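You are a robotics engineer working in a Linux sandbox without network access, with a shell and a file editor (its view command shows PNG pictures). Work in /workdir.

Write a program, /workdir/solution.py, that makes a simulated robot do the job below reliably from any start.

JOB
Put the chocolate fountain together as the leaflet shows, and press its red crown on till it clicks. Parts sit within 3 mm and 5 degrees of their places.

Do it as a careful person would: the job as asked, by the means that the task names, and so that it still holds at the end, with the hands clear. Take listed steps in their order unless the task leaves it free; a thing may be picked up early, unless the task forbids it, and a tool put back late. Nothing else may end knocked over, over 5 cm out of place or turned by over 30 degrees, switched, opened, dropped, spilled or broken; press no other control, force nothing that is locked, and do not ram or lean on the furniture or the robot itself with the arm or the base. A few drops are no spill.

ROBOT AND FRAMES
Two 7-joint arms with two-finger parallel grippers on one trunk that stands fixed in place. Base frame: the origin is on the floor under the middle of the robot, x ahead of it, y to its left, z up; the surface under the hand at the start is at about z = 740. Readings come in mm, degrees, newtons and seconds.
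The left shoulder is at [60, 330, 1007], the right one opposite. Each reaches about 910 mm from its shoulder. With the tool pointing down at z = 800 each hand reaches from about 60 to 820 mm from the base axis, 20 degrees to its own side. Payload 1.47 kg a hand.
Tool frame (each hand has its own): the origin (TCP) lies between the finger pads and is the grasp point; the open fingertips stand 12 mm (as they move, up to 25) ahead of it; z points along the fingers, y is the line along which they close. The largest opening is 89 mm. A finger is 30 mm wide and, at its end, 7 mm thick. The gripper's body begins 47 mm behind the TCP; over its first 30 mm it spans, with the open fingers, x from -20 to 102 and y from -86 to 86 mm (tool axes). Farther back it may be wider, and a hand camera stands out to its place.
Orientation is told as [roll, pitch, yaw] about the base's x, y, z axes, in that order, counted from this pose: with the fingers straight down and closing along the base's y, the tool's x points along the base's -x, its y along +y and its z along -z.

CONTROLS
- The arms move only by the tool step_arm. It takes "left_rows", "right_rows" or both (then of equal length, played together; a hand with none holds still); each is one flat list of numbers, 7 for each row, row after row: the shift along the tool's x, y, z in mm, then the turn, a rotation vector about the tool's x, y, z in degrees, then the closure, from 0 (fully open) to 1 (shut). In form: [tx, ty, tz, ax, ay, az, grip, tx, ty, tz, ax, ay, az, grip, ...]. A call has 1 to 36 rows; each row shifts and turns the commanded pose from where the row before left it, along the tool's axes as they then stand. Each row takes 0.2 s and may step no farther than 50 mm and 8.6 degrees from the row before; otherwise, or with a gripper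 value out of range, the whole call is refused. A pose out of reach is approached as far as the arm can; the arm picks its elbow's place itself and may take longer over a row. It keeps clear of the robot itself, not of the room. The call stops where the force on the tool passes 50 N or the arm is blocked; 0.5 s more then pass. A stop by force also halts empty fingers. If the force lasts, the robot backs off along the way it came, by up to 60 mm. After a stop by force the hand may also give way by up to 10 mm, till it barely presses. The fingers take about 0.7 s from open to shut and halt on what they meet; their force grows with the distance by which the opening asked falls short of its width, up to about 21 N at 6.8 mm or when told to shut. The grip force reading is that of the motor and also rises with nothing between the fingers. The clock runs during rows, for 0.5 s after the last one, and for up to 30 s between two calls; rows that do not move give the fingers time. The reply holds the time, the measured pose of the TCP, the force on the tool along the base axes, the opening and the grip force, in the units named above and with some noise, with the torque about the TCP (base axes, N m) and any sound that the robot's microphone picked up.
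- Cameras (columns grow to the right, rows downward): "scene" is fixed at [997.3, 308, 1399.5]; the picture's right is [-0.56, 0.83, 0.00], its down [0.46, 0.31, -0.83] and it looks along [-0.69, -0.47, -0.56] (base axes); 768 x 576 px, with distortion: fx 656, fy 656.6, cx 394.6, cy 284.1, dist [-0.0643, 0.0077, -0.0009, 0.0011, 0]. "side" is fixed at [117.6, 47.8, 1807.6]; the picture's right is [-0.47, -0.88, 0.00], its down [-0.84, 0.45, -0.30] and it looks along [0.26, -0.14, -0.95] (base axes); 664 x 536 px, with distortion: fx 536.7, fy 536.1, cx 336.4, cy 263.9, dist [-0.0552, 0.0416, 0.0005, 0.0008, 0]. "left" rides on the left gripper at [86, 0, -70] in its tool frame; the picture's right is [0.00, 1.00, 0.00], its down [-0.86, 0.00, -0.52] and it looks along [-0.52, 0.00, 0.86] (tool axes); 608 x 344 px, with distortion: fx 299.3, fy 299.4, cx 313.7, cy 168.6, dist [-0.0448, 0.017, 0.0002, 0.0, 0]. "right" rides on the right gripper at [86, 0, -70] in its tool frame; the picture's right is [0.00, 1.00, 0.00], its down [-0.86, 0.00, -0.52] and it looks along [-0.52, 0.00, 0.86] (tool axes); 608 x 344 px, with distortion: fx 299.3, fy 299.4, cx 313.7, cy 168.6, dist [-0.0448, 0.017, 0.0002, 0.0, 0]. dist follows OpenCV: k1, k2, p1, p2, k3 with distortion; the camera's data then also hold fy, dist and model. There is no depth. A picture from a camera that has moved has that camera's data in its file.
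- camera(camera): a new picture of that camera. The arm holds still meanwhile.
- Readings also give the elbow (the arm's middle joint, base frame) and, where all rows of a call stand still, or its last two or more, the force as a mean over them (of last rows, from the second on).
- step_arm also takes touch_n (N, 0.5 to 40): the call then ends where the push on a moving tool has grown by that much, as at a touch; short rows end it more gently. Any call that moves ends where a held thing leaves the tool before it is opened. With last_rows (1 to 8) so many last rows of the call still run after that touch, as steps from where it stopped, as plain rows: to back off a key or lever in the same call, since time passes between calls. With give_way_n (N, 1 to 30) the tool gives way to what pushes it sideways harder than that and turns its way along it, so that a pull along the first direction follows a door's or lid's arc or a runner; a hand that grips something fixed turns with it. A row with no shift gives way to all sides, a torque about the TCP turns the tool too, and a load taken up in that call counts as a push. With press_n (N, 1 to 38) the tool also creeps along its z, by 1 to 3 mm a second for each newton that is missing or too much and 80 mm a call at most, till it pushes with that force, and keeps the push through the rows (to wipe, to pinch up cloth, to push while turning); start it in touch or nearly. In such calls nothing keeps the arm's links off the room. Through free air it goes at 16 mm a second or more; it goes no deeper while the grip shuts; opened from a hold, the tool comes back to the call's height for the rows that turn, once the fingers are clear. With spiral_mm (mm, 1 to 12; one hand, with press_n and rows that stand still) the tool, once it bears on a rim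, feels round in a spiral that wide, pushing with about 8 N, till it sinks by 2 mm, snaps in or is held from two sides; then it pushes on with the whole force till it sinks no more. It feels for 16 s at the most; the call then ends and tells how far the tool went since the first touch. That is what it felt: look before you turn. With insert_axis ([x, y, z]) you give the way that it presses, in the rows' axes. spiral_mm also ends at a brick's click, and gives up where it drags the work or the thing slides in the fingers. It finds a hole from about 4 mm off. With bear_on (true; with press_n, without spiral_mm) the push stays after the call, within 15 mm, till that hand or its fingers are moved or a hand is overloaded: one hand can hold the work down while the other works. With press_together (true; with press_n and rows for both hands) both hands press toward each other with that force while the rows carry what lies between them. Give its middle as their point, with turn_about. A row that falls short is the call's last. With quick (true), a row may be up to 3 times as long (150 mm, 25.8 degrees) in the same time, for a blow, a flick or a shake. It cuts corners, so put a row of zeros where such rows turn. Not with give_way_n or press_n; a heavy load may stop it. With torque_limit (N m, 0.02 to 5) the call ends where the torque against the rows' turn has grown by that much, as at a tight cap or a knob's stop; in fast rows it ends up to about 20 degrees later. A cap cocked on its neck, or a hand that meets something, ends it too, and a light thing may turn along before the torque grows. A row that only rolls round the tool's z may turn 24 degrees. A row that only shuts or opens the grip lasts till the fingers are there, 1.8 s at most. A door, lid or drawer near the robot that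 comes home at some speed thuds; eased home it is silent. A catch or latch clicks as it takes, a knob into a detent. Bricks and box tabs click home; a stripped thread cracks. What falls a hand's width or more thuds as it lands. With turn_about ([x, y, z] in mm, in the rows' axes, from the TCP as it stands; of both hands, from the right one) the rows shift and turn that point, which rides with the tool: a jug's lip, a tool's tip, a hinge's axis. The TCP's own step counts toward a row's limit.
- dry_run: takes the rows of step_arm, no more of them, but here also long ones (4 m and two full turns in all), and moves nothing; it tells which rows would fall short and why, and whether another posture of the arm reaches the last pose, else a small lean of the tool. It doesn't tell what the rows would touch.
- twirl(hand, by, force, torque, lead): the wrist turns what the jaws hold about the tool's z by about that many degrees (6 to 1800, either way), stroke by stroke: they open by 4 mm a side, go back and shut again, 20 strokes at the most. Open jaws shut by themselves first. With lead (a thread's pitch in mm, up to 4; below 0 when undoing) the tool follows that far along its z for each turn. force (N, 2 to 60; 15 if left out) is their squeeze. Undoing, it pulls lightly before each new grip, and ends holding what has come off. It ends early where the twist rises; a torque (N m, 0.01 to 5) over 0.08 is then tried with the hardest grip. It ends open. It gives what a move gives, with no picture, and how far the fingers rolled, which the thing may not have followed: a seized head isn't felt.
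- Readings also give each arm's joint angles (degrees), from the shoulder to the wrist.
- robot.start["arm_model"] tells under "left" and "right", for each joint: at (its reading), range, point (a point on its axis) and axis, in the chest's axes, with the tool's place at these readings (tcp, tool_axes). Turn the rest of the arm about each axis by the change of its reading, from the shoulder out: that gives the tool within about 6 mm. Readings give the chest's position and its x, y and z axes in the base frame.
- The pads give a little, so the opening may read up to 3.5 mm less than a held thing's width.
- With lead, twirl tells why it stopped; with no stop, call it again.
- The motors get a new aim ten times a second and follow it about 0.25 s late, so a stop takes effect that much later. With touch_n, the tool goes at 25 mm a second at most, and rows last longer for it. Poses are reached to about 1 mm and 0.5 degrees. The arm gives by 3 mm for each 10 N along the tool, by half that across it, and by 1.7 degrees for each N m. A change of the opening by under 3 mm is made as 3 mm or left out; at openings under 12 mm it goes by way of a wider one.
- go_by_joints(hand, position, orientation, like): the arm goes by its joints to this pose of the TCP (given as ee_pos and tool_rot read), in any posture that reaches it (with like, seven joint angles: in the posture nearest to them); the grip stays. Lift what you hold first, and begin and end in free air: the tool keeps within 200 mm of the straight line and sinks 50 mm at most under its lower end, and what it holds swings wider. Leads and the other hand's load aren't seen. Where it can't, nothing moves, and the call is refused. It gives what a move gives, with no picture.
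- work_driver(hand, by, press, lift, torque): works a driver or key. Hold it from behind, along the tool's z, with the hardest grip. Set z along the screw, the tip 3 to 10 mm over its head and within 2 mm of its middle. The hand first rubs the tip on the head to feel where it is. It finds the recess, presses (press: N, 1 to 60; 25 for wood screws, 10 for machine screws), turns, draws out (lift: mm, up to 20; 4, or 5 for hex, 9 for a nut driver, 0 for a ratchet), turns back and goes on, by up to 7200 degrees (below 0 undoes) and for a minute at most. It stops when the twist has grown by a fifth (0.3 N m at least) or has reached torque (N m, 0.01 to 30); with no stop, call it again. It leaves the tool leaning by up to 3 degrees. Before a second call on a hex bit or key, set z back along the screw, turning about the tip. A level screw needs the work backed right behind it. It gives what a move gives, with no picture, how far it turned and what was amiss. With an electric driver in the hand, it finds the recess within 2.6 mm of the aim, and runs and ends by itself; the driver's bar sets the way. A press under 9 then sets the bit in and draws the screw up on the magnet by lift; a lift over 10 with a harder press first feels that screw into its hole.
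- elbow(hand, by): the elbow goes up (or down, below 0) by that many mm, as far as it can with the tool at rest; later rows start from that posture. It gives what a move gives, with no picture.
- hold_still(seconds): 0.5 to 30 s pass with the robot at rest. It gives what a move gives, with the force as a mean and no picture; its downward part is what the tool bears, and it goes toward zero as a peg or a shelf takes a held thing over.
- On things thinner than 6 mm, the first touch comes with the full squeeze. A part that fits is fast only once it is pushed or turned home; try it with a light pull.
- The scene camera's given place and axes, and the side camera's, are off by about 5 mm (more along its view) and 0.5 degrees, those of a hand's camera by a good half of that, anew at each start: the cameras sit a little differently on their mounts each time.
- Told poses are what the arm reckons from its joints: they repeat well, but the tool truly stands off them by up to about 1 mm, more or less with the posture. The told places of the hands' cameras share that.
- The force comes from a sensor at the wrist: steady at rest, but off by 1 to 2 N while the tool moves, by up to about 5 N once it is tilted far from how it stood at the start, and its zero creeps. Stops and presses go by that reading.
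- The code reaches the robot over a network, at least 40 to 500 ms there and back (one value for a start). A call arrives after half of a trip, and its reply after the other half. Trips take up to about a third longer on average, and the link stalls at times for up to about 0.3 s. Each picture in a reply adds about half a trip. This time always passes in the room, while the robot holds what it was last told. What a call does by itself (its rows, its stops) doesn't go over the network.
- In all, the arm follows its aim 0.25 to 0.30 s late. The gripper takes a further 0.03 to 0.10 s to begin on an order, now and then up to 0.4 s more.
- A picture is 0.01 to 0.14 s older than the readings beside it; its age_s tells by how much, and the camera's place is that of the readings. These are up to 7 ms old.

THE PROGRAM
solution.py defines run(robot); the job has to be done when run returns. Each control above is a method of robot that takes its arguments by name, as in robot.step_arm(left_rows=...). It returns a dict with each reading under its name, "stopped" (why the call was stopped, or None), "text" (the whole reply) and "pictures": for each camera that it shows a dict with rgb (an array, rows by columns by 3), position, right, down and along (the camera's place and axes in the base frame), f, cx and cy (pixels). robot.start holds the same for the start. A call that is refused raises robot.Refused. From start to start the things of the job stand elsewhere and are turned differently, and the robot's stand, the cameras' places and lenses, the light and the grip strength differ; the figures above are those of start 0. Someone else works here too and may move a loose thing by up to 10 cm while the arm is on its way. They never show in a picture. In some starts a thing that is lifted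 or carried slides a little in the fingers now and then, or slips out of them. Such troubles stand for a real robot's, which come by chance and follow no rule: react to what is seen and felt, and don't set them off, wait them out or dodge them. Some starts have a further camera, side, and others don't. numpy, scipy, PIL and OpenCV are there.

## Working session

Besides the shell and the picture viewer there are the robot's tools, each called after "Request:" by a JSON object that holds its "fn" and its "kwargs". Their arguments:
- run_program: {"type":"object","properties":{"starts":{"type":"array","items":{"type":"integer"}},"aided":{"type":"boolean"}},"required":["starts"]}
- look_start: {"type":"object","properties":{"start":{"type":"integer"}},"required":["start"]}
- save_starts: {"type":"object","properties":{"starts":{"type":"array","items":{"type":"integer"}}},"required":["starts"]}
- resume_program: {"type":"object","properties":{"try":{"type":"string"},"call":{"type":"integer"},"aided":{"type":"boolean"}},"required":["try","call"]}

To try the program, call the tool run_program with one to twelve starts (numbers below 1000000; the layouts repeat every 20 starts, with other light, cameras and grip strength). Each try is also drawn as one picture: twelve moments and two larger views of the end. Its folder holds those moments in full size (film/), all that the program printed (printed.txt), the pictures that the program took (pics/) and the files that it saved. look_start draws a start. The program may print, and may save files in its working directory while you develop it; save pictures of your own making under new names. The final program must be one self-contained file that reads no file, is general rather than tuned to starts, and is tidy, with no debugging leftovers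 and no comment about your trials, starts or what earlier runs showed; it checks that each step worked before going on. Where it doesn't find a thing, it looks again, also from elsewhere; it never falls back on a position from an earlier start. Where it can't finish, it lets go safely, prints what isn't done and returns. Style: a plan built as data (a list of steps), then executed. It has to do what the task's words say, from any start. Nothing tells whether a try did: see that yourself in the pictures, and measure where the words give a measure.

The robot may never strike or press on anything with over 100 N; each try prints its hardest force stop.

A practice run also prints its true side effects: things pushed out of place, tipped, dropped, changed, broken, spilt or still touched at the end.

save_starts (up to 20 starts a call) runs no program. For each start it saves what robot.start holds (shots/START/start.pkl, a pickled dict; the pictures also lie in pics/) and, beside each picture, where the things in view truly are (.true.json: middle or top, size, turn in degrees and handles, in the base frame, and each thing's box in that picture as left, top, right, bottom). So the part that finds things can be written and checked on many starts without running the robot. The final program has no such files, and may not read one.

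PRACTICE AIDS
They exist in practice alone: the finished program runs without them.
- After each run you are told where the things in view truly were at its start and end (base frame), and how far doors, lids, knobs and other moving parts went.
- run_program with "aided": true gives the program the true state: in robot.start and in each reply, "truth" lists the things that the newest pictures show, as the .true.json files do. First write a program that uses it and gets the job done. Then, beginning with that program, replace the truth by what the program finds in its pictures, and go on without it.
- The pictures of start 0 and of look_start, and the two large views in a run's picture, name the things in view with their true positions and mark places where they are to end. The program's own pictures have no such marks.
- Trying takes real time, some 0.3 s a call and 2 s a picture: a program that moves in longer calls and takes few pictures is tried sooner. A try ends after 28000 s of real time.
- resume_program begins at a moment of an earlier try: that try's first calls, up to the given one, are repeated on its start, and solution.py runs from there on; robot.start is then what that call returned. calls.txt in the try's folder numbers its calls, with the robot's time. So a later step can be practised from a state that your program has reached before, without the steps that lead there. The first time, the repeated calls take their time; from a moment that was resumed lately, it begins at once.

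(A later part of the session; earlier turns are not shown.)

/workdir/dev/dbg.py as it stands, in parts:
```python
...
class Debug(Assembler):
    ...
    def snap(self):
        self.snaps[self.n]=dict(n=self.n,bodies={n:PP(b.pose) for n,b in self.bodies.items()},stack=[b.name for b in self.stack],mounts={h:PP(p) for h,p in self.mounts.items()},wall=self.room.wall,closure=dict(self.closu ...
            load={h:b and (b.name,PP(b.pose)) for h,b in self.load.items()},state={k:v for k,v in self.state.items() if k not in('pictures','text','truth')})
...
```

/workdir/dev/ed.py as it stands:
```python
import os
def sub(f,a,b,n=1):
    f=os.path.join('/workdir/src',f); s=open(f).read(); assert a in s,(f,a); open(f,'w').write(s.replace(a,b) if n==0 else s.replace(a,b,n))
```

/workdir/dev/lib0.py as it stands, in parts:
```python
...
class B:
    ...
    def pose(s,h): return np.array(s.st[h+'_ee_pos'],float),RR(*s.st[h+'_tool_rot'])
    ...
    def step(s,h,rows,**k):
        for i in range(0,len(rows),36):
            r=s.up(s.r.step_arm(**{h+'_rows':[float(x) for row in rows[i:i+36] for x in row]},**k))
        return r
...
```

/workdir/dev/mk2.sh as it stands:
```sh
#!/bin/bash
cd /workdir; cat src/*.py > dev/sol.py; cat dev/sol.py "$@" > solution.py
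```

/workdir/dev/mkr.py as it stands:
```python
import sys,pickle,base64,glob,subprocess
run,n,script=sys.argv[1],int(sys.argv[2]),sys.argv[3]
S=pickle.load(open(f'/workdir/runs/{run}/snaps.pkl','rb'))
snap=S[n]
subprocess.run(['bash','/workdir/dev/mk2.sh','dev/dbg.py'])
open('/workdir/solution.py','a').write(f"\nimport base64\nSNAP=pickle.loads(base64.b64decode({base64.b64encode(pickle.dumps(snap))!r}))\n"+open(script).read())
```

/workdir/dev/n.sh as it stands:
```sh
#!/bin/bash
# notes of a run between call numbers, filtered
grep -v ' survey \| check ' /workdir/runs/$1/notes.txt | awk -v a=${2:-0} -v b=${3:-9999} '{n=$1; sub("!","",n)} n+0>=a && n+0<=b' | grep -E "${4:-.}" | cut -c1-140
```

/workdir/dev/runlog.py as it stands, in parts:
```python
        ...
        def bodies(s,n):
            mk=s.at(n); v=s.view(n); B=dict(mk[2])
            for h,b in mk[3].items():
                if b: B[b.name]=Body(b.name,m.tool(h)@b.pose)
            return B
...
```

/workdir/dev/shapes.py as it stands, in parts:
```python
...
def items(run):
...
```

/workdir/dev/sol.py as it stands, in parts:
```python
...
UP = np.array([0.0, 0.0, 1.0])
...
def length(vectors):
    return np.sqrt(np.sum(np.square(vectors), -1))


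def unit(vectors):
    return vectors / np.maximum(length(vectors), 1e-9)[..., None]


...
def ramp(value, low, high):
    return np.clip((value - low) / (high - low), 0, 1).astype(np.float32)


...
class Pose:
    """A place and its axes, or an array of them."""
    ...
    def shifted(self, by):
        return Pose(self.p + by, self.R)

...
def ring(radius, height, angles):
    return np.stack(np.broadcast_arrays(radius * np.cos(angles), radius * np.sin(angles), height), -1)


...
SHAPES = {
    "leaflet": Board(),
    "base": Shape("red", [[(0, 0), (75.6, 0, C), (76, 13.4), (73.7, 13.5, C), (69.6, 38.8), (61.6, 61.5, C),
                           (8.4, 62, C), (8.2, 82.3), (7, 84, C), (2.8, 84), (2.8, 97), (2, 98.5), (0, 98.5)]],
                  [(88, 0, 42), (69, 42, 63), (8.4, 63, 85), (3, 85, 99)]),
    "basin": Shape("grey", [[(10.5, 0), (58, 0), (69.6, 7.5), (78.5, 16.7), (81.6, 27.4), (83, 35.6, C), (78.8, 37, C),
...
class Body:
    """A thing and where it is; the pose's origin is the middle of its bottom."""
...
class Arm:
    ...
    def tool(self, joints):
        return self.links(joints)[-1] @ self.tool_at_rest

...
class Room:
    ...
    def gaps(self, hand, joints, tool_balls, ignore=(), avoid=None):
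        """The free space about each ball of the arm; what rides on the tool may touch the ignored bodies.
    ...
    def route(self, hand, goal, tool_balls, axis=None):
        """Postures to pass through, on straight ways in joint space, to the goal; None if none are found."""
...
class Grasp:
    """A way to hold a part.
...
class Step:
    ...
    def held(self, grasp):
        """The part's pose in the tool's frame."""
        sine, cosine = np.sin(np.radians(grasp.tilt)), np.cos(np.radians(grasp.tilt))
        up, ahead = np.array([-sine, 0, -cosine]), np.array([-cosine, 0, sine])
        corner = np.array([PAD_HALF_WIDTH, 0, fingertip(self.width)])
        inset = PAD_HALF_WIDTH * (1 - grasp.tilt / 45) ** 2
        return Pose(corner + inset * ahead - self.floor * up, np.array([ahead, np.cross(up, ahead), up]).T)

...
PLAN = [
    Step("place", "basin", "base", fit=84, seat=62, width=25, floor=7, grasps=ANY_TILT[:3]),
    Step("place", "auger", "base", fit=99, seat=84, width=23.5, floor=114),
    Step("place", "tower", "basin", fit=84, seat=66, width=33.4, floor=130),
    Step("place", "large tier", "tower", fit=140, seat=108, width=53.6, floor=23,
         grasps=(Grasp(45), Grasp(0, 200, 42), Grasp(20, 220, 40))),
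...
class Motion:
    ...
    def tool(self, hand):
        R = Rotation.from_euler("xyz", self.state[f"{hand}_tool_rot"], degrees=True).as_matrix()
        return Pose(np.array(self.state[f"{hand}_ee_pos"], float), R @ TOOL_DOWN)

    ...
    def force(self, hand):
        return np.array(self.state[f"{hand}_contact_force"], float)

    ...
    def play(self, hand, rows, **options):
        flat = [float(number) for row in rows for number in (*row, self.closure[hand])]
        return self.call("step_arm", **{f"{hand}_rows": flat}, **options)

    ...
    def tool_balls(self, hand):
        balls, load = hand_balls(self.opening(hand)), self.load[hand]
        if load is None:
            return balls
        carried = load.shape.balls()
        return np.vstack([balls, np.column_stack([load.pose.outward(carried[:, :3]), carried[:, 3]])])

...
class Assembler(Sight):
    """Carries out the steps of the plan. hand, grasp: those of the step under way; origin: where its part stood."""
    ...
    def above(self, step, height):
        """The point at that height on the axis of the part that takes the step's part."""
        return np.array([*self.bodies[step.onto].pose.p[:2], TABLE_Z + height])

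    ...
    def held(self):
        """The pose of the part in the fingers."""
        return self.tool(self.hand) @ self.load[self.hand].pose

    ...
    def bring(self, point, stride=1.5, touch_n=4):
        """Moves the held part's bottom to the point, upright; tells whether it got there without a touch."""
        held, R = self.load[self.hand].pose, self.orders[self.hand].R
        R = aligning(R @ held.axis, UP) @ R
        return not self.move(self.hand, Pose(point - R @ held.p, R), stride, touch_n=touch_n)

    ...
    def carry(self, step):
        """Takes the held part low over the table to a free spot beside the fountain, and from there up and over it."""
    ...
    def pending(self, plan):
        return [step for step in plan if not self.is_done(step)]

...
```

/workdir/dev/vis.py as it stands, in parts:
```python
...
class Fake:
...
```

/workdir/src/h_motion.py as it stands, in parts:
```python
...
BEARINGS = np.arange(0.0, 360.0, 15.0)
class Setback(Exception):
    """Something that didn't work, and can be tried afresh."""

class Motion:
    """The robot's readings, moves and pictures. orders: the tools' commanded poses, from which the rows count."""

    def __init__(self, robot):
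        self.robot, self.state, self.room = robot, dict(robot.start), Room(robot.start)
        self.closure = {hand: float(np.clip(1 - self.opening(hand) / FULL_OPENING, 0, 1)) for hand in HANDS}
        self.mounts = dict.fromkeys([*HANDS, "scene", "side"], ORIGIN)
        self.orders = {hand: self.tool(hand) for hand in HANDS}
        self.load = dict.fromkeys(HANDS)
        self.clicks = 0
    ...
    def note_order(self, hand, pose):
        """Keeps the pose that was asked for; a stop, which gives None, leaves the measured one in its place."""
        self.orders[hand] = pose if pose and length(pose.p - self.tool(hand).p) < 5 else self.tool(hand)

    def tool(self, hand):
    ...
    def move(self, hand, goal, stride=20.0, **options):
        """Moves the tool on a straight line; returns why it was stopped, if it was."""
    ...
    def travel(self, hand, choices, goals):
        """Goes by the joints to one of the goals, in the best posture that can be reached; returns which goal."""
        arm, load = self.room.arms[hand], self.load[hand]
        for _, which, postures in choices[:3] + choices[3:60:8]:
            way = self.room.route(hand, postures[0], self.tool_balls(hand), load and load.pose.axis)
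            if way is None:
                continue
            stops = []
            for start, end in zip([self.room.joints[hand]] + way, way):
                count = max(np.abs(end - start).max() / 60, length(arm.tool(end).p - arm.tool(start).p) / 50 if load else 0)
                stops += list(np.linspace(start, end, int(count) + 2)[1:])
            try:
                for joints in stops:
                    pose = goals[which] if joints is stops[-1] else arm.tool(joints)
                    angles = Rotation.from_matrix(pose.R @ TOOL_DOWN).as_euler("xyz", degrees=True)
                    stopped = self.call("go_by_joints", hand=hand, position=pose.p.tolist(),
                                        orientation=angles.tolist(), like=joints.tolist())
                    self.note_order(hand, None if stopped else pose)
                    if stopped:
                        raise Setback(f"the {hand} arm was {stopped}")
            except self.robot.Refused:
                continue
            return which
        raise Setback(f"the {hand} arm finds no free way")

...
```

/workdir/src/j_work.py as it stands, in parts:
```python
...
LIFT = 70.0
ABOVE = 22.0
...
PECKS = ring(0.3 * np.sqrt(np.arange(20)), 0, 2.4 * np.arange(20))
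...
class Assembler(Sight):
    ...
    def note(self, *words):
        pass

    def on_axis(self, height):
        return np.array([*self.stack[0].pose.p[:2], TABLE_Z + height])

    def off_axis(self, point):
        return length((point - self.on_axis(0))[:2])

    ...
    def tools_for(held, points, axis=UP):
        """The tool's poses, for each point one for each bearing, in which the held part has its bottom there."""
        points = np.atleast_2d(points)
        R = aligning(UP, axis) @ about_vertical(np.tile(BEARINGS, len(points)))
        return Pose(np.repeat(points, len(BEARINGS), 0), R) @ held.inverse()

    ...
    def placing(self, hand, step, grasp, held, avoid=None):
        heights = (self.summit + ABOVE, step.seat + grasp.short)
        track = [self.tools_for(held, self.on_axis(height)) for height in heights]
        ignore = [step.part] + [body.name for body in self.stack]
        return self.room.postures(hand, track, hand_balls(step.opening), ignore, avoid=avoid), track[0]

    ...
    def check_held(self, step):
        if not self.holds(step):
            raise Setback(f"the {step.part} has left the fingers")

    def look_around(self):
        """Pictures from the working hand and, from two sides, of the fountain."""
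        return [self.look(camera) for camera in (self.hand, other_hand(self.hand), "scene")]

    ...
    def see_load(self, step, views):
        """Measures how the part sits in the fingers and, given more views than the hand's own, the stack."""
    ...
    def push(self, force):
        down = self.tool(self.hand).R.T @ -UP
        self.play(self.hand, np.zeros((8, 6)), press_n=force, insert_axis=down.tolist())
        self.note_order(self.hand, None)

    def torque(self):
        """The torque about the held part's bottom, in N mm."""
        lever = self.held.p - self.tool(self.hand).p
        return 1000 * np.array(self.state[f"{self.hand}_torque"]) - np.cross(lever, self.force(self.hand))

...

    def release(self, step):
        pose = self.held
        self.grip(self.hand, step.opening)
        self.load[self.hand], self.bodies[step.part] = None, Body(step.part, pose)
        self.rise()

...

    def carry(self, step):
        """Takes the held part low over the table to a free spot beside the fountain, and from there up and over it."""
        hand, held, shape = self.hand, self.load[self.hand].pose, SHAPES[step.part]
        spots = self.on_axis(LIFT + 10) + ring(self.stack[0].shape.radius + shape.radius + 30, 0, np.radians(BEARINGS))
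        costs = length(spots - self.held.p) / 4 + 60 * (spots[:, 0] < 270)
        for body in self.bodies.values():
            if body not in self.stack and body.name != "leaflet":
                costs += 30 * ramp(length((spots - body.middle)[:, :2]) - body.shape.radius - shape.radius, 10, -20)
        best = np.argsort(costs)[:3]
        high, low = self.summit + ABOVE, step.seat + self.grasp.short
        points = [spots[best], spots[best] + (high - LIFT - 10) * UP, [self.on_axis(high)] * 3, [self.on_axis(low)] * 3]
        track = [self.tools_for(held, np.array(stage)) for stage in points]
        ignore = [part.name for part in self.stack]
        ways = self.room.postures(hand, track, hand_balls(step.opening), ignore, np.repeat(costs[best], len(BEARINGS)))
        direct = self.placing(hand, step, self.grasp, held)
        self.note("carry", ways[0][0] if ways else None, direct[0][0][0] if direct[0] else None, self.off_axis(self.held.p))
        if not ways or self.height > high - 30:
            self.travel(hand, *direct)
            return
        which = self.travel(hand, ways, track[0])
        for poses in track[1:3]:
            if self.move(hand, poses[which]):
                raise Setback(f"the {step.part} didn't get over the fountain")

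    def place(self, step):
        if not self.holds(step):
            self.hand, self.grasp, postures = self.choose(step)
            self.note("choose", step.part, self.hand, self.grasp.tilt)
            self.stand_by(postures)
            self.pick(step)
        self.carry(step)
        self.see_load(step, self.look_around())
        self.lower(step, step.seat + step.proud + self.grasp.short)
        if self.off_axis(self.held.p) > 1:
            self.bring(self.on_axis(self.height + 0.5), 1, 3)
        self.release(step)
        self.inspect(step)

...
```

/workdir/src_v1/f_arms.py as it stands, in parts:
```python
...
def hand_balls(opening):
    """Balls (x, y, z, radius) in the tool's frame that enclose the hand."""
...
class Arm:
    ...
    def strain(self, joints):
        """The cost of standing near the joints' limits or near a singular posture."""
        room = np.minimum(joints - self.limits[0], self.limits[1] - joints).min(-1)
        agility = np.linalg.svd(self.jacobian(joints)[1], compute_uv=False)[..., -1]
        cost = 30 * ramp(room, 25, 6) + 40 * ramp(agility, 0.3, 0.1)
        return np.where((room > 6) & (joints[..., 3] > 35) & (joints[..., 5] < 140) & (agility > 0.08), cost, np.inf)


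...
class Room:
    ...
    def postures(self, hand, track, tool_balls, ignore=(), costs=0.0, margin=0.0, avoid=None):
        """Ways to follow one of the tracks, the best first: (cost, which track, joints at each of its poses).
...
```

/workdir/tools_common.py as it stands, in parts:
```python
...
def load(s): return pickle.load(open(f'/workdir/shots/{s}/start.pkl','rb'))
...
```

```bash
cd /workdir && dev/n.sh 029_start42 0 999 'carry|gate|lower|feel|seated' | cut -c1-110; dev/n.sh 029_start44 0 999 'carry|lower|feel' | cut -c1-110; dev/n.sh 029_start46 28 80 | cut -c1-130
```

```text
59 118s carry 6.97 4.93 220.7
66 129s gate [-1.0 0.61 3.6] [0.00 0.00 0.00] [1.0 -0.54 -0.57]
67 132s lower [-0.13 -0.09 20.8] [0.60 -0.20 -1.4]
70 136s feel [-19.8 20.7 0.00] 74.8
71 137s gate [-0.26 -0.10 3.0] [-0.70 0.71 0.00] [-0.49 0.77 -0.00]
72 140s lower [-0.27 -0.28 12.7] [3.6 -2.2 -2.9]
75 144s feel [-33.0 41.7 0.00] 68.2
76 145s gate [-0.32 -0.08 3.1] [-0.88 0.63 0.00] [-0.66 0.69 -0.10]
80 147s lower [0.12 -0.55 9.3] [3.0 -2.9 -2.6]
83 153s feel [62.3 -20.8 0.00] 65.1
84 154s gate [0.27 -0.33 3.0] [0.98 0.19 0.00] [0.70 0.40 0.00]
85 155s lower [0.40 -0.44 5.3] [3.6 -3.2 -3.6]
88 160s feel [119.0 -63.1 0.00] 61.7
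89 160s gate [0.14 -0.38 3.1] [0.69 -0.65 0.00] [0.41 -0.25 -0.10]
90 162s lower [0.48 -0.28 1.1] [3.9 -3.6 -3.4]
95 167s seated basin [-0.78 -1.2 -0.05] 0.38 0.65 TRUE [-1.0 0.00] 62.0 tilt 0
106 185s carry 48.7 4.07 312.4
116 197s gate [0.67 -0.12 3.9] [0.00 0.00 0.00] [-0.54 0.53 -0.86]
118 203s lower [0.67 -0.52 -0.24] [-0.40 0.20 2.2]
123 206s seated auger [0.66 -0.29 0.49] 0.25 0.43 TRUE [0.00 0.00] 84.0 tilt 0
134 223s carry 62.2 6.58 355.5
152 262s gate [-0.59 1.1 7.0] [0.00 0.00 0.00] [0.36 -1.0 -4.0]
153 266s lower [-0.79 0.52 17.6] [-0.10 0.10 -2.1]
156 270s feel [-0.12 -35.6 0.00] 72.4
157 271s gate [0.21 0.12 3.7] [-0.22 -0.50 0.00] [-0.67 -0.51 -0.70]
159 276s lower [0.14 -0.88 0.18] [0.40 -0.40 0.40]
165 281s seated tower [0.10 -0.42 -0.03] 0.18 0.48 TRUE [-1.0 0.00] 66.0 tilt 0
179 302s carry 10.2 5.48 176.0
192 330s gate [-0.49 0.53 7.1] [0.00 0.00 0.00] [0.34 -0.43 -4.1]
193 334s lower [0.14 0.49 33.3] [0.00 0.90 0.50]
196 338s feel [51.8 -16.1 0.00] 136.6
197 339s gate [0.97 0.48 3.7] [0.45 -0.00 0.00] [-0.21 -0.43 -0.68]
199 347s lower [0.54 0.02 0.43] [-0.10 0.80 1.1]
204 352s seated large tier [0.89 -0.66 -0.23] 0.48 0.48 TRUE [0.00 0.00] 108.0 tilt 0
216 372s carry 44.9 7.72 327.8
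232 398s gate [0.16 -0.45 2.0] [0.00 0.00 0.00] [-0.10 0.34 1.0]
234 406s lower [0.72 -0.21 -2.3] [0.00 0.30 1.0]
240 412s seated middle tier [-0.58 -0.41 -0.00] 0.16 0.59 TRUE [-1.0 0.00] 143.0 tilt 0
252 429s carry 69.7 8.69 404.9
269 453s gate [-0.04 -0.23 2.8] [0.00 0.00 0.00] [-0.06 0.35 0.22]
271 462s lower [0.36 -0.23 0.18] [-0.10 0.10 0.90]
276 466s seated small tier [0.47 -0.68 0.13] 0.11 0.59 TRUE [0.00 0.00] 178.0 tilt 0
288 485s carry 37.8 6.87 283.5
297 499s gate [-0.45 -0.21 3.2] [0.00 0.00 0.00] [0.57 0.38 -0.17]
299 505s lower [0.35 -0.42 0.57] [0.00 0.40 0.80]
305 510s seated crown [-0.02 -0.68 1.5] 0.98 0.69 TRUE [0.00 -1.0] 215.0 tilt 0
317 525s seated crown [-0.02 -0.38 0.43] 1.03 0.68 TRUE [-1.0 0.00] 214.0 tilt 0
329 543s carry 20.4 6.07 216.5
337 555s gate [-0.12 0.05 2.7] [0.00 0.00 0.00] [0.29 0.10 0.33]
339 562s lower [-0.12 0.35 0.48] [-0.10 0.30 0.40]
344 566s seated guide [-0.43 -0.82 0.88] 0.08 0.40 TRUE [-1.0 0.00] 230.0 tilt 0
66 131s carry None 10.7 302.1
80 153s lower [-0.02 -0.27 1.6] [0.10 -0.10 -0.10]
96 172s carry 37.6 14.6 223.0
106 189s lower [-0.10 0.20 2.4] [-0.10 0.00 0.70]
122 210s carry 34.8 29.1 134.4
138 254s lower [1.8 0.69 1.3] [0.00 -0.10 -1.6]
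158 280s carry 36.5 11.5 280.6
174 314s lower [-0.04 -0.13 31.3] [0.90 0.80 -0.90]
177 319s feel [5.3 -15.4 0.00] 129.1
180 327s lower [0.49 0.55 0.14] [0.90 1.0 0.30]
197 351s carry 85.3 13.6 445.5
217 387s lower [0.19 -0.65 -2.4] [0.20 0.40 1.6]
234 412s carry 16.0 10.5 177.0
248 439s lower [0.25 -0.90 0.32] [0.20 0.40 0.70]
266 462s carry 48.8 8.28 299.8
277 480s lower [-0.60 -1.2 11.1] [0.00 0.30 0.70]
280 484s feel [-9.4 92.8 0.00] 224.9
282 487s lower [-0.46 0.98 11.0] [0.40 0.10 0.60]
285 491s feel [3.7 -74.5 0.00] 224.2
288 498s lower [0.01 0.18 0.25] [-0.40 0.30 1.2]
317 537s carry 50.6 11.1 305.1
329 557s lower [1.0 -0.06 1.0] [0.10 0.50 0.80]
!31 MOVED base [386.0, -51.0, 789.0] -> [463.0, -115.0, 789.0] tilt 0
35 88s again base [461.8 -112.1 740.0] 0.56 err [-1.2 2.9]
35 88s confirm base [462.9 -114.2 740.0] 0.71 err [-0.08 0.81]
37 91s again tower [481.6 -249.2 740.0] 0.31 err [-0.36 -0.17]
37 91s confirm tower [482.1 -250.0 740.0] 0.38 err [0.09 -0.98]
51 114s mounts (([1.5 4.4 -3.2] [-0.37 0.18 -0.06]) ([-1.8 1.2 -5.1] [-0.02 0.20 -0.23]) ([1.6 3.9 -11.6] [0.02 0.08 -0.37]) ([0.0
51 114s choose basin left 0
54 121s confirm basin [372.3 147.6 740.0] 0.67 err [0.32 -0.37]
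56 126s confirm basin [371.9 147.4 740.0] 0.69 err [-0.06 -0.57]
58 129s confirm basin [371.8 147.5 740.0] 0.62 err [-0.20 -0.53]
59 131s at grip [0.20 -0.33 0.99]
60 132s closed 24.8 [-0.10 -0.40 0.00]
62 135s slide basin [-0.34 -0.45 0.24]
62 135s load basin 0.48 0.01 err [-1.3 -0.57 0.34] tilt 0
62 135s carry 42.1 23.9 278.9
!62 RECOVER the left arm finds no free way
67 bring basin by [ -0.2   0.  -50.2] miss [ 0.3 -0.1  0.4] lean 0.22 
68 bring basin by [ -0.3   0.  -28.4] miss [ 0.1 -0.2  8.3] lean 0.11 STOP
70 176s choose basin left 0
73 180s confirm basin [371.9 147.2 740.3] 0.65 err [-0.11 -0.77]
75 184s confirm basin [372.0 147.1 740.3] 0.65 err [0.05 -0.86]
77 187s confirm basin [371.9 147.3 740.3] 0.60 err [-0.06 -0.74]
78 189s at grip [-0.12 0.06 -0.37]
79 191s closed 24.8 [0.50 -0.20 -0.10]
```

```bash
cd /workdir && dev/n.sh 029_start42 143 160 | cut -c1-130;  dev/n.sh 029_start42 186 200 bring; sed -n 143,156p runs/029_start42/calls.txt | cut -c1-150; cat dev/runlog.py
```

```text
144 234s slide tower [-0.24 -0.33 -0.11]
144 234s find stack 0.68 [0.00 0.00 0.00]
144 234s stack basin [430.7 -2.8 802.0] ([0.73 -1.1 0.63] [1.3 -0.18 1.5]) err [-0.29 0.16]
144 234s load tower 0.52 0.17 err [-0.50 -0.53 0.40] tilt 0
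145 bring tower by [  0.1   0.8 -16.4] miss [ 1.  -1.4  0.1] lean 0.10 
148 bring tower by [  -1.     1.4 -152.1] miss [-0.5  1.1  3.6] lean 0.10 
151 259s slide tower [-0.36 0.04 0.07]
151 259s find stack 0.74 [0.00 0.00 0.00]
151 259s stack basin [431.0 -3.0 802.0] ([0.99 -1.0 0.57] [0.85 0.05 0.43]) err [-0.03 0.04]
151 259s load tower 0.55 0.13 err [0.10 0.31 0.48] tilt 0
152 bring tower by [ 1.  -1.3 -8.5] miss [-0.6  1.1  4. ] lean 0.09 
152 262s gate [-0.59 1.1 7.0] [0.00 0.00 0.00] [0.36 -1.0 -4.0]
153 bring tower by [  0.6  -1.1 -11. ] miss [-0.8  0.5  3.6] lean 0.09 
153 266s lower [-0.79 0.52 17.6] [-0.10 0.10 -2.1]
156 270s feel [-0.12 -35.6 0.00] 72.4
157 bring tower by [ 0.8 -0.7  0. ] miss [0.4 0.6 0.7] lean 0.09 
157 271s gate [0.21 0.12 3.7] [-0.22 -0.50 0.00] [-0.67 -0.51 -0.70]
158 bring tower by [-0.4 -0.6 -7.7] miss [0.4 0.2 1.4] lean 0.09 
159 bring tower by [-0.4 -0.2 -5.8] miss [ 0.4 -0.4  2.2] lean 0.05 
159 276s lower [0.14 -0.88 0.18] [0.40 -0.40 0.40]
160 bring tower by [-0.1  1.   0.5] miss [-0.6 -0.5  0.9] lean 0.18 
186 bring large tier by [  0.4  -1.3 -16.4] miss [-0.3  0.2 -0.6] lean 0.20 
188 bring large tier by [  0.3  -0.2 -95.4] miss [0.2 0.5 3.6] lean 0.20 
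192 bring large tier by [ 0.2 -0.6 -8.6] miss [-0.5  0.5  4.1] lean 0.21 
193 bring large tier by [  0.5  -0.5 -11.1] miss [0.1 0.5 5.3] lean 0.23 
197 bring large tier by [ 0.7 -0.5  0. ] miss [0.5 0.5 0.7] lean 0.37 
198 bring large tier by [-0.5 -0.5 -7.7] miss [1.1 0.1 1.1] lean 0.33 
199 bring large tier by [ -1.1  -0.1 -27.6] miss [0.1 0.  2.4] lean 0.33 
143 233.8 s camera
144 234.1 s camera
145 236.8 s step_arm
146 244.2 s step_arm
147 251.7 s step_arm
148 259.2 s step_arm
149 259.3 s camera
150 259.7 s camera
151 259.9 s camera
152 262.0 s step_arm
153 265.5 s step_arm
154 267.8 s step_arm
155 268.6 s step_arm
156 269.9 s step_arm
from vis import *
def runlog(d):
    log,marks=pickle.load(open(glob.glob(f'/workdir/runs/{d}*/log.pkl')[0],'rb'))
    m=Motion(Fake(log[0][1])); V=[None]
    P=lambda p:Pose(*p)
    M=[(i,w,{n:Body(n,P(p)) for n,p in B.items()},{h:b and Body(b[0],P(b[1])) for h,b in Ld.items()},{h:P(p) for h,p in Mo.items()}) for i,w,B,Ld,Mo in marks]
    m.mounts.update(M[-1][4])
    class R:
        ns=[(st['n'],c) for c,st in log[1:]]
        motion=m; marks=M; raw=log
        def view(s,n,cam=None):
            c,st=[(c,st) for c,st in log[1:] if st['n']==n and cam in(None,c)][0]
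            st=dict(st); p=dict(st['pictures'][c]); p['rgb']=cv2.imdecode(p['rgb'],1); st['pictures']={c:p}
            m.state=st; m.room.joints={h:np.array(st[h+'_joint angles']) for h in HANDS}; v=m.view(c); v.n=n; v.name=c; v.st=st; return v
        def at(s,n):
            k=[i for i,(c,st) in enumerate(log) if i and st['n']==n][-1]+1
            return ([mk for mk in M if mk[0]==k] or [mk for mk in M if mk[0]>k][:1] or M)[-1]
        def bodies(s,n):
            mk=s.at(n); v=s.view(n); B=dict(mk[2])
            for h,b in mk[3].items():
                if b: B[b.name]=Body(b.name,m.tool(h)@b.pose)
            return B
    return R()
```

```bash
cd /workdir && cat > dev/r3.py <<'EOF'
def run(robot):
    a=Debug(robot,SNAP); h=a.hand; step=a.pending(PLAN)[0]
    call=a.call
    def c(control,**k):
        p=a.tool(h).p; r=call(control,**k)
        if control=='step_arm':
            rows=np.reshape(k[h+'_rows'],(-1,7)); print(len(rows),np.round(a.tool(h).R@rows[:,:3].sum(0),1),a.tool(h).p-p,a.force(h),r,a.state['text'][:150].replace('\n','|'))
        return r
    a.call=c
    a.bring(a.above(step,a.summit+6),3); a.bring(a.above(step,step.fit+8)); a.play(h,np.zeros((3,6)))
    a.bring(a.above(step,step.fit+38)); a.bring(a.above(step,step.fit+8))
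EOF
python dev/mkr.py 029_start42 144 dev/r3.py
```

```text
(no output)
```

Request:
{"fn": "resume_program", "kwargs": {"try": "029_start42", "call": 144, "aided": true}}

```text
start 42: the program ran to its end; ended at 270 s after 7 calls; force stops 0; side effects: fountain tower is still touched; picture: runs/030_start42/film.png
truly, at the start (base frame, mm): fountain base middle [432.0, -3.0, 789.0], turned 8.0 degrees; fountain basin middle [418.0, 217.0, 758.0], turned -94.0 degrees; fountain auger middle [634.0, 236.0, 827.0], turned -118.0 degrees; fountain tower middle [738.0, 177.0, 820.0], turned -46.0 degrees; large fountain tier middle [405.0, -175.0, 757.0], turned -90.0 degrees; middle fountain tier middle [379.0, -327.0, 755.0], turned -74.0 degrees; small fountain tier middle [633.0, -356.0, 754.0], turned -44.0 degrees; auger guide middle [533.0, -196.0, 756.0], turned -126.0 degrees; fountain crown middle [614.0, -221.0, 755.0], turned 98.0 degrees; drying peg middle [634.0, 236.0, 752.0], turned -118.0 degrees
truly, at the end (base frame, mm): fountain base middle [432.0, -3.0, 789.0], turned 8.0 degrees; fountain basin middle [431.0, -3.0, 821.0], turned -94.0 degrees; fountain auger middle [431.0, -2.0, 901.0], turned -140.0 degrees; fountain tower middle [430.0, -1.0, 915.0], turned -76.0 degrees; large fountain tier middle [405.0, -175.0, 757.0], turned -90.0 degrees; middle fountain tier middle [379.0, -327.0, 755.0], turned -74.0 degrees; small fountain tier middle [633.0, -356.0, 754.0], turned -44.0 degrees; auger guide middle [533.0, -196.0, 756.0], turned -126.0 degrees; fountain crown middle [614.0, -221.0, 755.0], turned 98.0 degrees; drying peg middle [634.0, 236.0, 752.0], turned -118.0 degrees; fountain leaflet middle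 [828.0, -148.0, 873.0], turned -85.0 degrees
6 [ -0.2   0.7 -16.3] [  0.    0.8 -16.2] [ 0.3 -0.2 -1.8] None clock: 236.1|left_ee_pos: [432.1, -4.7, 1141.6]|left_tool_rot: [-0.3, -15.3, -75.0]|left_contact_force: [0.3, -0.2, -1.8]|left_torque: [0.04, 0.04, -0
34 [  0.   -0.1 -50.7] [ -0.9   0.4 -49.8] [ 0.2 -0.1 -2. ] None clock: 243.5|left_ee_pos: [431.2, -4.3, 1091.8]|left_tool_rot: [-0.3, -15.3, -75.0]|left_contact_force: [0.2, -0.1, -2.0]|left_torque: [0.02, 0.03, -0
34 [  0.   -0.1 -50.7] [ -0.4   0.2 -49.5] [ 0.3  0.1 -2.1] None clock: 251.0|left_ee_pos: [430.8, -4.1, 1042.3]|left_tool_rot: [-0.3, -15.3, -75.0]|left_contact_force: [0.3, 0.1, -2.1]|left_torque: [-0.02, 0.03, -0
34 [  0.1  -0.1 -50.7] [ -0.4   0.8 -49. ] [ 0.6 -0.3 -1.7] None clock: 258.5|left_ee_pos: [430.4, -3.3, 993.3]|left_tool_rot: [-0.2, -15.4, -75.1]|left_contact_force: [0.6, -0.3, -1.7]|left_torque: [-0.02, -0.06, -
3 [0. 0. 0.] [ 0.2  0.1 -0.1] [ 0.5 -0.3 -1.9] None clock: 259.7|left_ee_pos: [430.6, -3.2, 993.2]|left_tool_rot: [-0.2, -15.4, -75.0]|left_contact_force: [0.5, -0.3, -1.9]|left_mean force: [0.55, -0.3,
21 [-0.  0. 30.] [ 0.2 -0.2 30.4] [ 0.1  0.  -2.2] None clock: 264.6|left_ee_pos: [430.8, -3.4, 1023.6]|left_tool_rot: [-0.3, -15.3, -75.0]|left_contact_force: [0.1, 0.0, -2.2]|left_torque: [-0.01, 0.0, -0.
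21 [  0.1  -0.1 -30. ] [ -0.3   0.6 -30.5] [ 0.7 -0.3 -1.9] None clock: 269.4|left_ee_pos: [430.5, -2.8, 993.1]|left_tool_rot: [-0.2, -15.4, -75.0]|left_contact_force: [0.7, -0.3, -1.9]|left_torque: [-0.02, -0.02, -
```

```bash
cd /workdir && cat dev/vis.py | head -60; cat > dev/off.py <<'EOF'
# an Assembler restored from a snapshot, without a robot
from vis import *
def restore(run,n):
    log,marks=pickle.load(open(f'/workdir/runs/{run}/log.pkl','rb')); snap=pickle.load(open(f'/workdir/runs/{run}/snaps.pkl','rb'))[n]
    st=dict(log[0][1]); st.update(snap['state']); a=Assembler(Fake(st))
    a.bodies.update({k:Body(k,Pose(*p)) for k,p in snap['bodies'].items()}); a.stack[:]=[a.bodies[k] for k in snap['stack']]
    a.mounts.update({h:Pose(*p) for h,p in snap['mounts'].items()}); a.room.wall=snap['wall']; a.hand=snap['hand']; a.grasp=snap['grasp'] and Grasp(*snap['grasp'])
    a.load={h:b and Body(b[0],Pose(*b[1])) for h,b in snap['load'].items()}; a.lost=set(snap['lost']); a.origin=snap['origin']
    return a
EOF
cd dev && cat > x3.py <<'EOF'
from off import *
a=restore('029_start46',62); step=PLAN[0]
def tr(hand,choices,goals):
    tb=a.tool_balls(hand); R=a.room
    g0=R.gaps(hand,R.joints[hand][None],tb)[0]; print('start',R.joints[hand],g0.min(),g0.argmin(),len(g0),a.held.p)
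    for c,w,p in choices[:3]+choices[3:60:8]:
        g=R.gaps(hand,p[:1],tb)[0]; J=np.linspace(R.joints[hand],p[0],30); gg=R.gaps(hand,J,tb)
        print(round(c),w,p[0],goals[w].p,round(g.min()),g.argmin(),'| way',round(gg.min()),np.unravel_index(gg.argmin(),gg.shape),R.route(hand,p[0],tb,a.load[hand].pose.axis) is not None)
    raise SystemExit
a.travel=tr; a.carry(step)
EOF
python x3.py
```

```text
import sys; sys.path.insert(0,'/workdir/dev'); sys.path.insert(0,'/workdir')
from sol import *
import sol, pickle, json, glob, time
np.set_printoptions(precision=2,suppress=True,linewidth=170)
NAMES={'fountain base':'base','fountain basin':'basin','fountain auger':'auger','fountain tower':'tower','large fountain tier':'large tier','middle fountain tier':'middle tier','small fountain tier':'small tier','auger guide':'guide','fountain crown':'crown','drying peg':'peg'}
LEAF={3:(832,-175,-80),8:(888,-199,-94),11:(850,-174,-100)}
def L(f): return pickle.load(open(f+'.pkl','rb'))
def truebodies(T):
    B={NAMES[n]:Body(NAMES[n],Pose(np.array([*t['centre'][:2],t['foot_top_z'][0]],float),turn([0,0,t['yaw']]))) for n,t in T.items() if n in NAMES}
    if 'fountain leaflet' in T: t=T['fountain leaflet']; B['leaflet']=Body('leaflet',Pose(np.array([*t['centre'][:2],740.]),turn([0,0,t['yaw']+90])))
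    return B
def layout(s):
    from tools_common import truth
    B=truebodies(truth(s%20))
    if s%20 in LEAF: x,y,a=LEAF[s%20]; B['leaflet']=Body('leaflet',Pose(np.array([x,y,740.]),turn([0,0,a+90])))
    if 'peg' not in B: B['peg']=Body('peg',upright(*B['auger'].pose.p[:2]))
    return B
class Fake:
    class Refused(Exception): pass
    def __init__(s,start): s.start=start
def replay(start,log):
    m=Motion(Fake(start)); V=[]
    for c,st in log:
        m.state=st; m.room.joints={h:np.array(st[h+'_joint angles']) for h in HANDS}; V.append(m.view(c)); V[-1].name=c
    return m,V
def surveyed(f):
    log,_=pickle.load(open(f,'rb')); return replay(log[0][1],log)
def overlay(v,bodies,others=(),sc=3,box=None,size=None,gamma=0.7):
    pts=[v.project(v.edges(b,[*bodies,*others],4)[0]) for b in bodies]
    al=np.vstack(pts) if pts else np.zeros((0,2)); al=al[v.inside(al)]
    if box is None:
        if len(al)==0: al=np.array([[0,0],v.size])
        c=(al.min(0)+al.max(0))/2; h=(al.max(0)-al.min(0)).max()/2+8; box=(c[0]-h,c[1]-h,c[0]+h,c[1]+h)
    if size: sc=size/(box[2]-box[0])
    M=np.array([[sc,0,-box[0]*sc],[0,sc,-box[1]*sc]])
    im=cv2.warpAffine((255*(np.clip(v.rgb,0,255)/255)**gamma).astype(np.uint8)[:,:,::-1],M,(int(round((box[2]-box[0])*sc)),int(round((box[3]-box[1])*sc))),flags=cv2.INTER_CUBIC)
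    im=np.ascontiguousarray(im)
    for k,p in enumerate(pts):
        for u in p[v.inside(p)]: cv2.circle(im,tuple(int(x*8) for x in (u-box[:2])*sc),8 if sc>1.5 else 4,[(0,255,0),(255,255,0),(255,0,255),(0,255,255)][k%4],-1,cv2.LINE_AA,3)
    return im
def full(v,bodies,others=(),w=608): return cv2.resize(overlay(v,bodies,others,box=(0,0,*v.size),size=w),(w,w*344//608))
def sheet(ims,out,cols=4):
    ims=list(ims)
    while len(ims)%cols: ims.append(ims[0]*0)
    cv2.imwrite(out,np.vstack([np.hstack(ims[i:i+cols]) for i in range(0,len(ims),cols)]))
def newmounts(): return dict.fromkeys(HANDS,ORIGIN)
def oldview(f,m):
    p=L(f[:-4]); st=p['st']; h=min(HANDS,key=lambda h:abs(np.linalg.norm(p['position']-st[h+'_ee_pos'])-111))
    v=View(p,[(np.array([[0,0,-5000.]]),np.array([1.]))],h,np.array(st[h+'_ee_pos']),st[h+'_gripper_width'],m); v.name=f; return v
start [  71.1   24.2  -51.5  118.6 -154.4  -48.7  -85.3] 66.74675193899748 76 78 [370.67 147.45 809.84]
42 10 [ 72.81   3.45 -37.17 134.65   2.68  42.67 -86.17] [410.41  78.97 850.66] 53 67 | way 10 (np.int64(23), np.int64(75)) False
42 10 [ 58.74   2.98 -23.06 134.66   1.34  42.64 -85.16] [410.41  78.97 850.66] 53 67 | way 11 (np.int64(23), np.int64(75)) False
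43 9 [ 44.19   2.7   -8.48 134.77   0.2   42.52 -99.32] [410.3   79.16 850.66] 54 67 | way 14 (np.int64(23), np.int64(75)) False
43 11 [ 76.97   3.77 -41.35 134.53   3.29  42.79 -71.62] [410.56  78.81 850.66] 53 66 | way 10 (np.int64(23), np.int64(74)) False
43 10 [ 25.29   2.79  10.46 134.66  -1.14  42.63 -83.31] [410.41  78.97 850.66] 53 67 | way 16 (np.int64(23), np.int64(75)) False
44 8 [  16.05    2.76   19.68  134.88   -1.73   42.44 -112.91] [410.24  79.38 850.66] 53 68 | way 17 (np.int64(11), np.int64(67)) False
45 16 [ 39.74   3.08  -4.21 134.19   0.37  43.01   5.38] [411.6   78.8  850.66] 53 62 | way 12 (np.int64(23), np.int64(71)) False
46 6 [  79.01    3.45  -43.49  135.01    3.31   42.32 -146.76] [410.3   79.81 850.66] 53 70 | way 11 (np.int64(23), np.int64(77)) False
48 18 [ 20.43   3.16  15.04 134.23  -0.97  42.95  36.27] [411.88  79.15 850.66] 53 61 | way 14 (np.int64(23), np.int64(70)) False
49 14 [ 82.33   4.42 -46.84 134.23   4.56  43.09 -27.65] [411.19  78.63 850.66] 53 64 | way 9 (np.int64(23), np.int64(73)) False
50 12 [ 55.22   3.08 -19.55 134.43   1.2   42.83 -55.07] [410.76  78.69 850.66] 53 65 | way 12 (np.int64(23), np.int64(74)) False
```

```bash
cd /workdir && cat > /tmp/e2.py <<'EOF'
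import sys; sys.path.insert(0,'/workdir/dev')
from ed import sub
H='h_motion.py'; J='j_work.py'; F='f_arms.py'
sub(F,'''        """The cost of standing near the joints' limits or near a singular posture."""''','''        """The cost of standing near the joints' limits, near a singular posture, or with the wrist bent back."""''')
sub(F,"40 * ramp(agility, 0.3, 0.1)\n","40 * ramp(agility, 0.3, 0.1) + 35 * (joints[..., 5] < 0)\n")
sub(H,'''        """Keeps the pose that was asked for; a stop, which gives None, leaves the measured one in its place."""
        self.orders[hand] = pose if pose and length(pose.p - self.tool(hand).p) < 5 else self.tool(hand)
''','''        """Blends the pose that was asked for, None after a stop, with the measured one, which moves in small steps."""
        tool = self.tool(hand)
        trusted = pose and length(pose.p - tool.p) < 1.6
        self.orders[hand] = pose.shifted(0.35 * (tool.p - pose.p)) if trusted else tool
''')
s=open('/workdir/src/'+J).read()
a=s.index("    def torque(self"); b=s.index("    def release(self")
s=s[:a]+'''    def wrench(self):
        """The force on the held part, and the torque about its bottom in N mm."""
        force, torque = self.force(self.hand), np.array(self.state[f"{self.hand}_torque"])
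        return np.array([force, 1000 * torque - np.cross(self.held.p - self.tool(self.hand).p, force)])

    def feel(self, step, free):
        """Rests the caught part on what it has met; what is felt then tells which way it has to go."""
        self.push(3)
        force, torque = (self.wrench() - free) * [1, 1, 0]
        self.note("feel", force, np.cross(UP, torque), self.height)
        if length(force) > 1.5:
            return unit(force)
        return unit(np.cross(UP, torque)) * (-1 if step.nests else 1) * (length(torque) > 25)

    def lower(self, step, depth):
        """Lets the part down to the depth. Where it catches, it is tried again a little to the side that is felt."""
        gate, aside = step.fit, np.zeros(3)
        self.bring(self.above(step, self.summit + 10), 3)
        self.play(self.hand, np.zeros((3, 6)))
        free = self.wrench()
        if gate < self.summit - 20:
            if not self.bring(self.above(step, gate + 10)):
                gate = self.height
            self.see_load(step, self.look_around())
        for count, peck in enumerate(PECKS, 1):
            self.bring(self.above(step, gate + 3) + aside + peck, 3)
            self.note("gate", self.held.p - self.above(step, gate), aside + peck)
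            if self.bring(self.above(step, gate - 4) + aside + peck, 0.5, 2) and self.height < gate - 1.5:
                self.bring(self.above(step, depth - 2) + aside + peck)
            self.check_held(step)
            if self.height > depth + 2.5 and abs(self.height - gate) > 2.5:
                self.see_load(step, self.look_around())
            self.note("lower", self.held.p - self.above(step, depth), self.force(self.hand))
            if self.height < depth + 2.5:
                return
            aside, gate = aside + 0.6 * self.feel(step, free), self.height
            self.move(self.hand, self.tool(self.hand).shifted(3 * UP))
            if count % 5 == 0:
                self.move(self.hand, self.tool(self.hand).shifted(12 * UP), 3, touch_n=4)
                self.see_load(step, self.look_around())
                aside = np.zeros(3)
        raise Setback(f"the {step.part} won't go down")

'''+s[b:]
a=s.index("    def carry(self"); b=s.index("    def place(self")
s=s[:a]+'''    def carry_low(self, step):
        """Takes the held part low over the table to a free spot beside the fountain, and from there up and over it."""
        hand, radius = self.hand, SHAPES[step.part].radius
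        spots = self.on_axis(LIFT + 10) + ring(self.stack[0].shape.radius + radius + 30, 0, np.radians(BEARINGS))
        costs = length(spots - self.held.p) / 4 + 60 * (spots[:, 0] < 270)
        for body in self.bodies.values():
            if body not in self.stack and body.name != "leaflet":
                costs += 30 * ramp(length((spots - body.middle)[:, :2]) - body.shape.radius - radius, 10, -20)
        best = np.argsort(costs)[:3]
        over, home = self.on_axis(self.summit + ABOVE), self.on_axis(step.seat + self.grasp.short)
        stages = spots[best], spots[best] * [1, 1, 0] + over * UP, [over] * 3, [home] * 3
        track = [self.tools_for(self.load[hand].pose, points) for points in stages]
        ways = self.room.postures(hand, track, hand_balls(step.opening), [part.name for part in self.stack],
                                  np.repeat(costs[best], len(BEARINGS)))
        self.note("carry", ways[0][0] if ways else None, self.off_axis(self.held.p))
        which = self.travel(hand, ways, track[0])
        if self.move(hand, track[1][which]) or self.move(hand, track[2][which]):
            raise Setback(f"the {step.part} didn't get over the fountain")

    def carry(self, step):
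        """Brings the held part over the fountain, by the low way where there is one."""
        if self.height < self.summit:
            with suppress(NoWay):
                return self.carry_low(step)
        self.travel(self.hand, *self.placing(self.hand, step, self.grasp, self.load[self.hand].pose))

'''+s[b:]
open('/workdir/src/'+J,'w').write(s)
sub(H,'''class Motion:
''','''class NoWay(Setback):
    """An arm can't get where it should."""


class Motion:
''')
sub(H,'raise Setback(f"the {hand} arm finds no free way")','raise NoWay(f"the {hand} arm finds no free way")')
EOF
python /tmp/e2.py && bash dev/mk2.sh dev/dbg.py dev/s2.py && python -c "import solution" && echo BUILT
```

```text
BUILT
```

Request:
{"fn": "run_program", "kwargs": {"starts": [46,41,49,50,51], "aided": true}}

```text
start 46: the program ran to its end; ended at 879 s after 470 calls; force stops 0; side effects: none; picture: runs/031_start46/film.png
truly, at the start (base frame, mm): fountain base middle [386.0, -51.0, 789.0], turned 87.0 degrees; fountain basin middle [372.0, 148.0, 758.0], turned 82.0 degrees; fountain auger middle [577.0, 163.0, 827.0], turned -117.0 degrees; fountain tower middle [482.0, -249.0, 820.0], turned -60.0 degrees; large fountain tier middle [327.0, -221.0, 757.0], turned -92.0 degrees; middle fountain tier middle [347.0, -461.0, 755.0], turned -14.0 degrees; small fountain tier middle [589.0, 17.0, 754.0], turned 19.0 degrees; auger guide middle [549.0, -365.0, 756.0], turned -13.0 degrees; fountain crown middle [308.0, -348.0, 755.0], turned -111.0 degrees; drying peg middle [577.0, 163.0, 752.0], turned -117.0 degrees
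truly, at the end (base frame, mm): fountain base middle [386.0, -51.0, 789.0], turned 87.0 degrees; fountain basin middle [386.0, -51.0, 821.0], turned 82.0 degrees; fountain auger middle [387.0, -51.0, 901.0], turned -139.0 degrees; fountain tower middle [386.0, -50.0, 886.0], turned -49.0 degrees; large fountain tier middle [387.0, -51.0, 865.0], turned -95.0 degrees; middle fountain tier middle [387.0, -50.0, 898.0], turned 47.0 degrees; small fountain tier middle [386.0, -51.0, 932.0], turned 4.0 degrees; auger guide middle [387.0, -51.0, 987.0], turned 32.0 degrees; fountain crown middle [386.0, -50.0, 969.0], turned -65.0 degrees; drying peg middle [577.0, 163.0, 752.0], turned -117.0 degrees
Trying again: the large tier won't go down.
!432 step_arm STOP stopped in row 3 (right hand): the held thing left the tool; the commanded pose is now the measured one
DONE

start 41: the program ran to its end; ended at 625 s after 334 calls; force stops 0; side effects: none; picture: runs/031_start41/film.png
truly, at the start (base frame, mm): fountain base middle [513.0, -75.0, 789.0], turned 65.0 degrees; fountain basin middle [386.0, 216.0, 758.0], turned 176.0 degrees; fountain auger middle [538.0, 211.0, 827.0], turned -103.0 degrees; fountain tower middle [630.0, 110.0, 820.0], turned -27.0 degrees; large fountain tier middle [322.0, -204.0, 757.0], turned 106.0 degrees; middle fountain tier middle [376.0, -434.0, 755.0], turned 13.0 degrees; small fountain tier middle [467.0, -262.0, 754.0], turned 31.0 degrees; auger guide middle [566.0, -469.0, 756.0], turned 94.0 degrees; fountain crown middle [573.0, -351.0, 755.0], turned 11.0 degrees; drying peg middle [538.0, 211.0, 752.0], turned -103.0 degrees; fountain leaflet middle [747.0, -203.0, 873.0], turned -95.0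 degrees
truly, at the end (base frame, mm): fountain base middle [513.0, -75.0, 789.0], turned 65.0 degrees; fountain basin middle [514.0, -75.0, 821.0], turned 161.0 degrees; fountain auger middle [514.0, -74.0, 901.0], turned -130.0 degrees; fountain tower middle [513.0, -75.0, 886.0], turned -40.0 degrees; large fountain tier middle [513.0, -76.0, 865.0], turned 106.0 degrees; middle fountain tier middle [513.0, -75.0, 898.0], turned 21.0 degrees; small fountain tier middle [514.0, -75.0, 932.0], turned 30.0 degrees; auger guide middle [514.0, -75.0, 987.0], turned 125.0 degrees; fountain crown middle [513.0, -75.0, 969.0], turned 11.0 degrees; drying peg middle [538.0, 211.0, 752.0], turned -103.0 degrees; fountain leaflet middle [747.0, -203.0, 873.0], turned -95.0 degrees
!223 MOVED small tier [467.0, -262.0, 754.0] -> [400.0, -191.0, 754.0] tilt 0
Trying again: the small tier isn't where it was.
DONE

start 49: the program ran to its end; ended at 477 s after 285 calls; force stops 0; side effects: none; picture: runs/031_start49/film.png
truly, at the start (base frame, mm): fountain base middle [573.0, -11.0, 789.0], turned -177.0 degrees; fountain basin middle [385.0, 220.0, 758.0], turned 95.0 degrees; fountain auger middle [685.0, 192.0, 827.0], turned -107.0 degrees; fountain tower middle [561.0, 123.0, 820.0], turned 75.0 degrees; large fountain tier middle [408.0, -104.0, 757.0], turned -91.0 degrees; middle fountain tier middle [497.0, -321.0, 755.0], turned 5.0 degrees; small fountain tier middle [530.0, -186.0, 754.0], turned -87.0 degrees; auger guide middle [630.0, -203.0, 756.0], turned 95.0 degrees; fountain crown middle [608.0, -297.0, 755.0], turned 6.0 degrees; drying peg middle [685.0, 192.0, 752.0], turned -107.0 degrees
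truly, at the end (base frame, mm): fountain base middle [573.0, -11.0, 789.0], turned -177.0 degrees; fountain basin middle [573.0, -12.0, 821.0], turned 50.0 degrees; fountain auger middle [573.0, -12.0, 901.0], turned -108.0 degrees; fountain tower middle [683.0, 91.0, 765.0], turned 75.0 degrees; large fountain tier middle [408.0, -104.0, 757.0], turned -91.0 degrees; middle fountain tier middle [497.0, -321.0, 755.0], turned 5.0 degrees; small fountain tier middle [530.0, -186.0, 754.0], turned -87.0 degrees; auger guide middle [630.0, -203.0, 756.0], turned 95.0 degrees; fountain crown middle [608.0, -297.0, 755.0], turned 6.0 degrees; drying peg middle [685.0, 192.0, 752.0], turned -107.0 degrees; fountain leaflet middle [827.0, -196.0, 873.0], turned -85.0 degrees
!67 MOVED tower [561.0, 123.0, 820.0] -> [683.0, 91.0, 765.0] tilt 90
Trying again: the tower isn't where it was.
Trying again: the tower can't be found.
Trying again: the tower can't be found.
Trying again: the tower can't be found.
!GAVE UP 4 attempts to place the tower have failed

start 50: the program ran to its end; ended at 598 s after 372 calls; force stops 0; side effects: none; picture: runs/031_start50/film.png
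truly, at the start (base frame, mm): fountain base middle [458.0, -18.0, 789.0], turned -1.0 degrees; fountain basin middle [402.0, 277.0, 758.0], turned -128.0 degrees; fountain auger middle [701.0, 114.0, 827.0], turned -55.0 degrees; fountain tower middle [502.0, 115.0, 820.0], turned 83.0 degrees; large fountain tier middle [404.0, -185.0, 757.0], turned -88.0 degrees; middle fountain tier middle [429.0, -358.0, 755.0], turned -27.0 degrees; small fountain tier middle [609.0, -109.0, 754.0], turned -9.0 degrees; auger guide middle [581.0, -295.0, 756.0], turned 38.0 degrees; fountain crown middle [337.0, -68.0, 755.0], turned 91.0 degrees; drying peg middle [701.0, 114.0, 752.0], turned -55.0 degrees; fountain leaflet middle [803.0, -221.0, 873.0], turned -93.0 degrees
truly, at the end (base frame, mm): fountain base middle [458.0, -18.0, 789.0], turned -1.0 degrees; fountain basin middle [459.0, -18.0, 821.0], turned -162.0 degrees; fountain auger middle [459.0, -18.0, 901.0], turned -85.0 degrees; fountain tower middle [459.0, -18.0, 886.0], turned 70.0 degrees; large fountain tier middle [458.0, -19.0, 865.0], turned -67.0 degrees; middle fountain tier middle [459.0, -19.0, 898.0], turned 4.0 degrees; small fountain tier middle [459.0, -18.0, 932.0], turned -25.0 degrees; auger guide middle [459.0, -17.0, 987.0], turned 53.0 degrees; fountain crown middle [459.0, -18.0, 969.0], turned 91.0 degrees; drying peg middle [700.0, 114.0, 752.0], turned -55.0 degrees
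!228 step_arm STOP stopped in row 9 (right hand): the held thing left the tool; the commanded pose is now the measured one
Trying again: the small tier has left the fingers.
DONE

start 51: the program ran to its end; ended at 662 s after 341 calls; force stops 0; side effects: none; picture: runs/031_start51/film.png
truly, at the start (base frame, mm): fountain base middle [578.0, -12.0, 789.0], turned 175.0 degrees; fountain basin middle [461.0, 250.0, 758.0], turned -138.0 degrees; fountain auger middle [697.0, 249.0, 827.0], turned -69.0 degrees; fountain tower middle [431.0, 13.0, 820.0], turned 96.0 degrees; large fountain tier middle [455.0, -175.0, 757.0], turned -90.0 degrees; middle fountain tier middle [469.0, -313.0, 755.0], turned 92.0 degrees; small fountain tier middle [616.0, -159.0, 754.0], turned -77.0 degrees; auger guide middle [621.0, -280.0, 756.0], turned -156.0 degrees; fountain crown middle [491.0, -421.0, 755.0], turned -1.0 degrees; drying peg middle [697.0, 249.0, 752.0], turned -69.0 degrees
truly, at the end (base frame, mm): fountain base middle [578.0, -12.0, 789.0], turned 175.0 degrees; fountain basin middle [578.0, -13.0, 821.0], turned -138.0 degrees; fountain auger middle [578.0, -13.0, 901.0], turned -88.0 degrees; fountain tower middle [578.0, -13.0, 886.0], turned 24.0 degrees; large fountain tier middle [578.0, -12.0, 865.0], turned -97.0 degrees; middle fountain tier middle [578.0, -13.0, 898.0], turned 107.0 degrees; small fountain tier middle [578.0, -13.0, 932.0], turned -76.0 degrees; auger guide middle [578.0, -13.0, 987.0], turned -125.0 degrees; fountain crown middle [578.0, -13.0, 969.0], turned 29.0 degrees; drying peg middle [697.0, 249.0, 752.0], turned -69.0 degrees; fountain leaflet middle [850.0, -174.0, 873.0], turned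 -100.0 degrees
DONE
```

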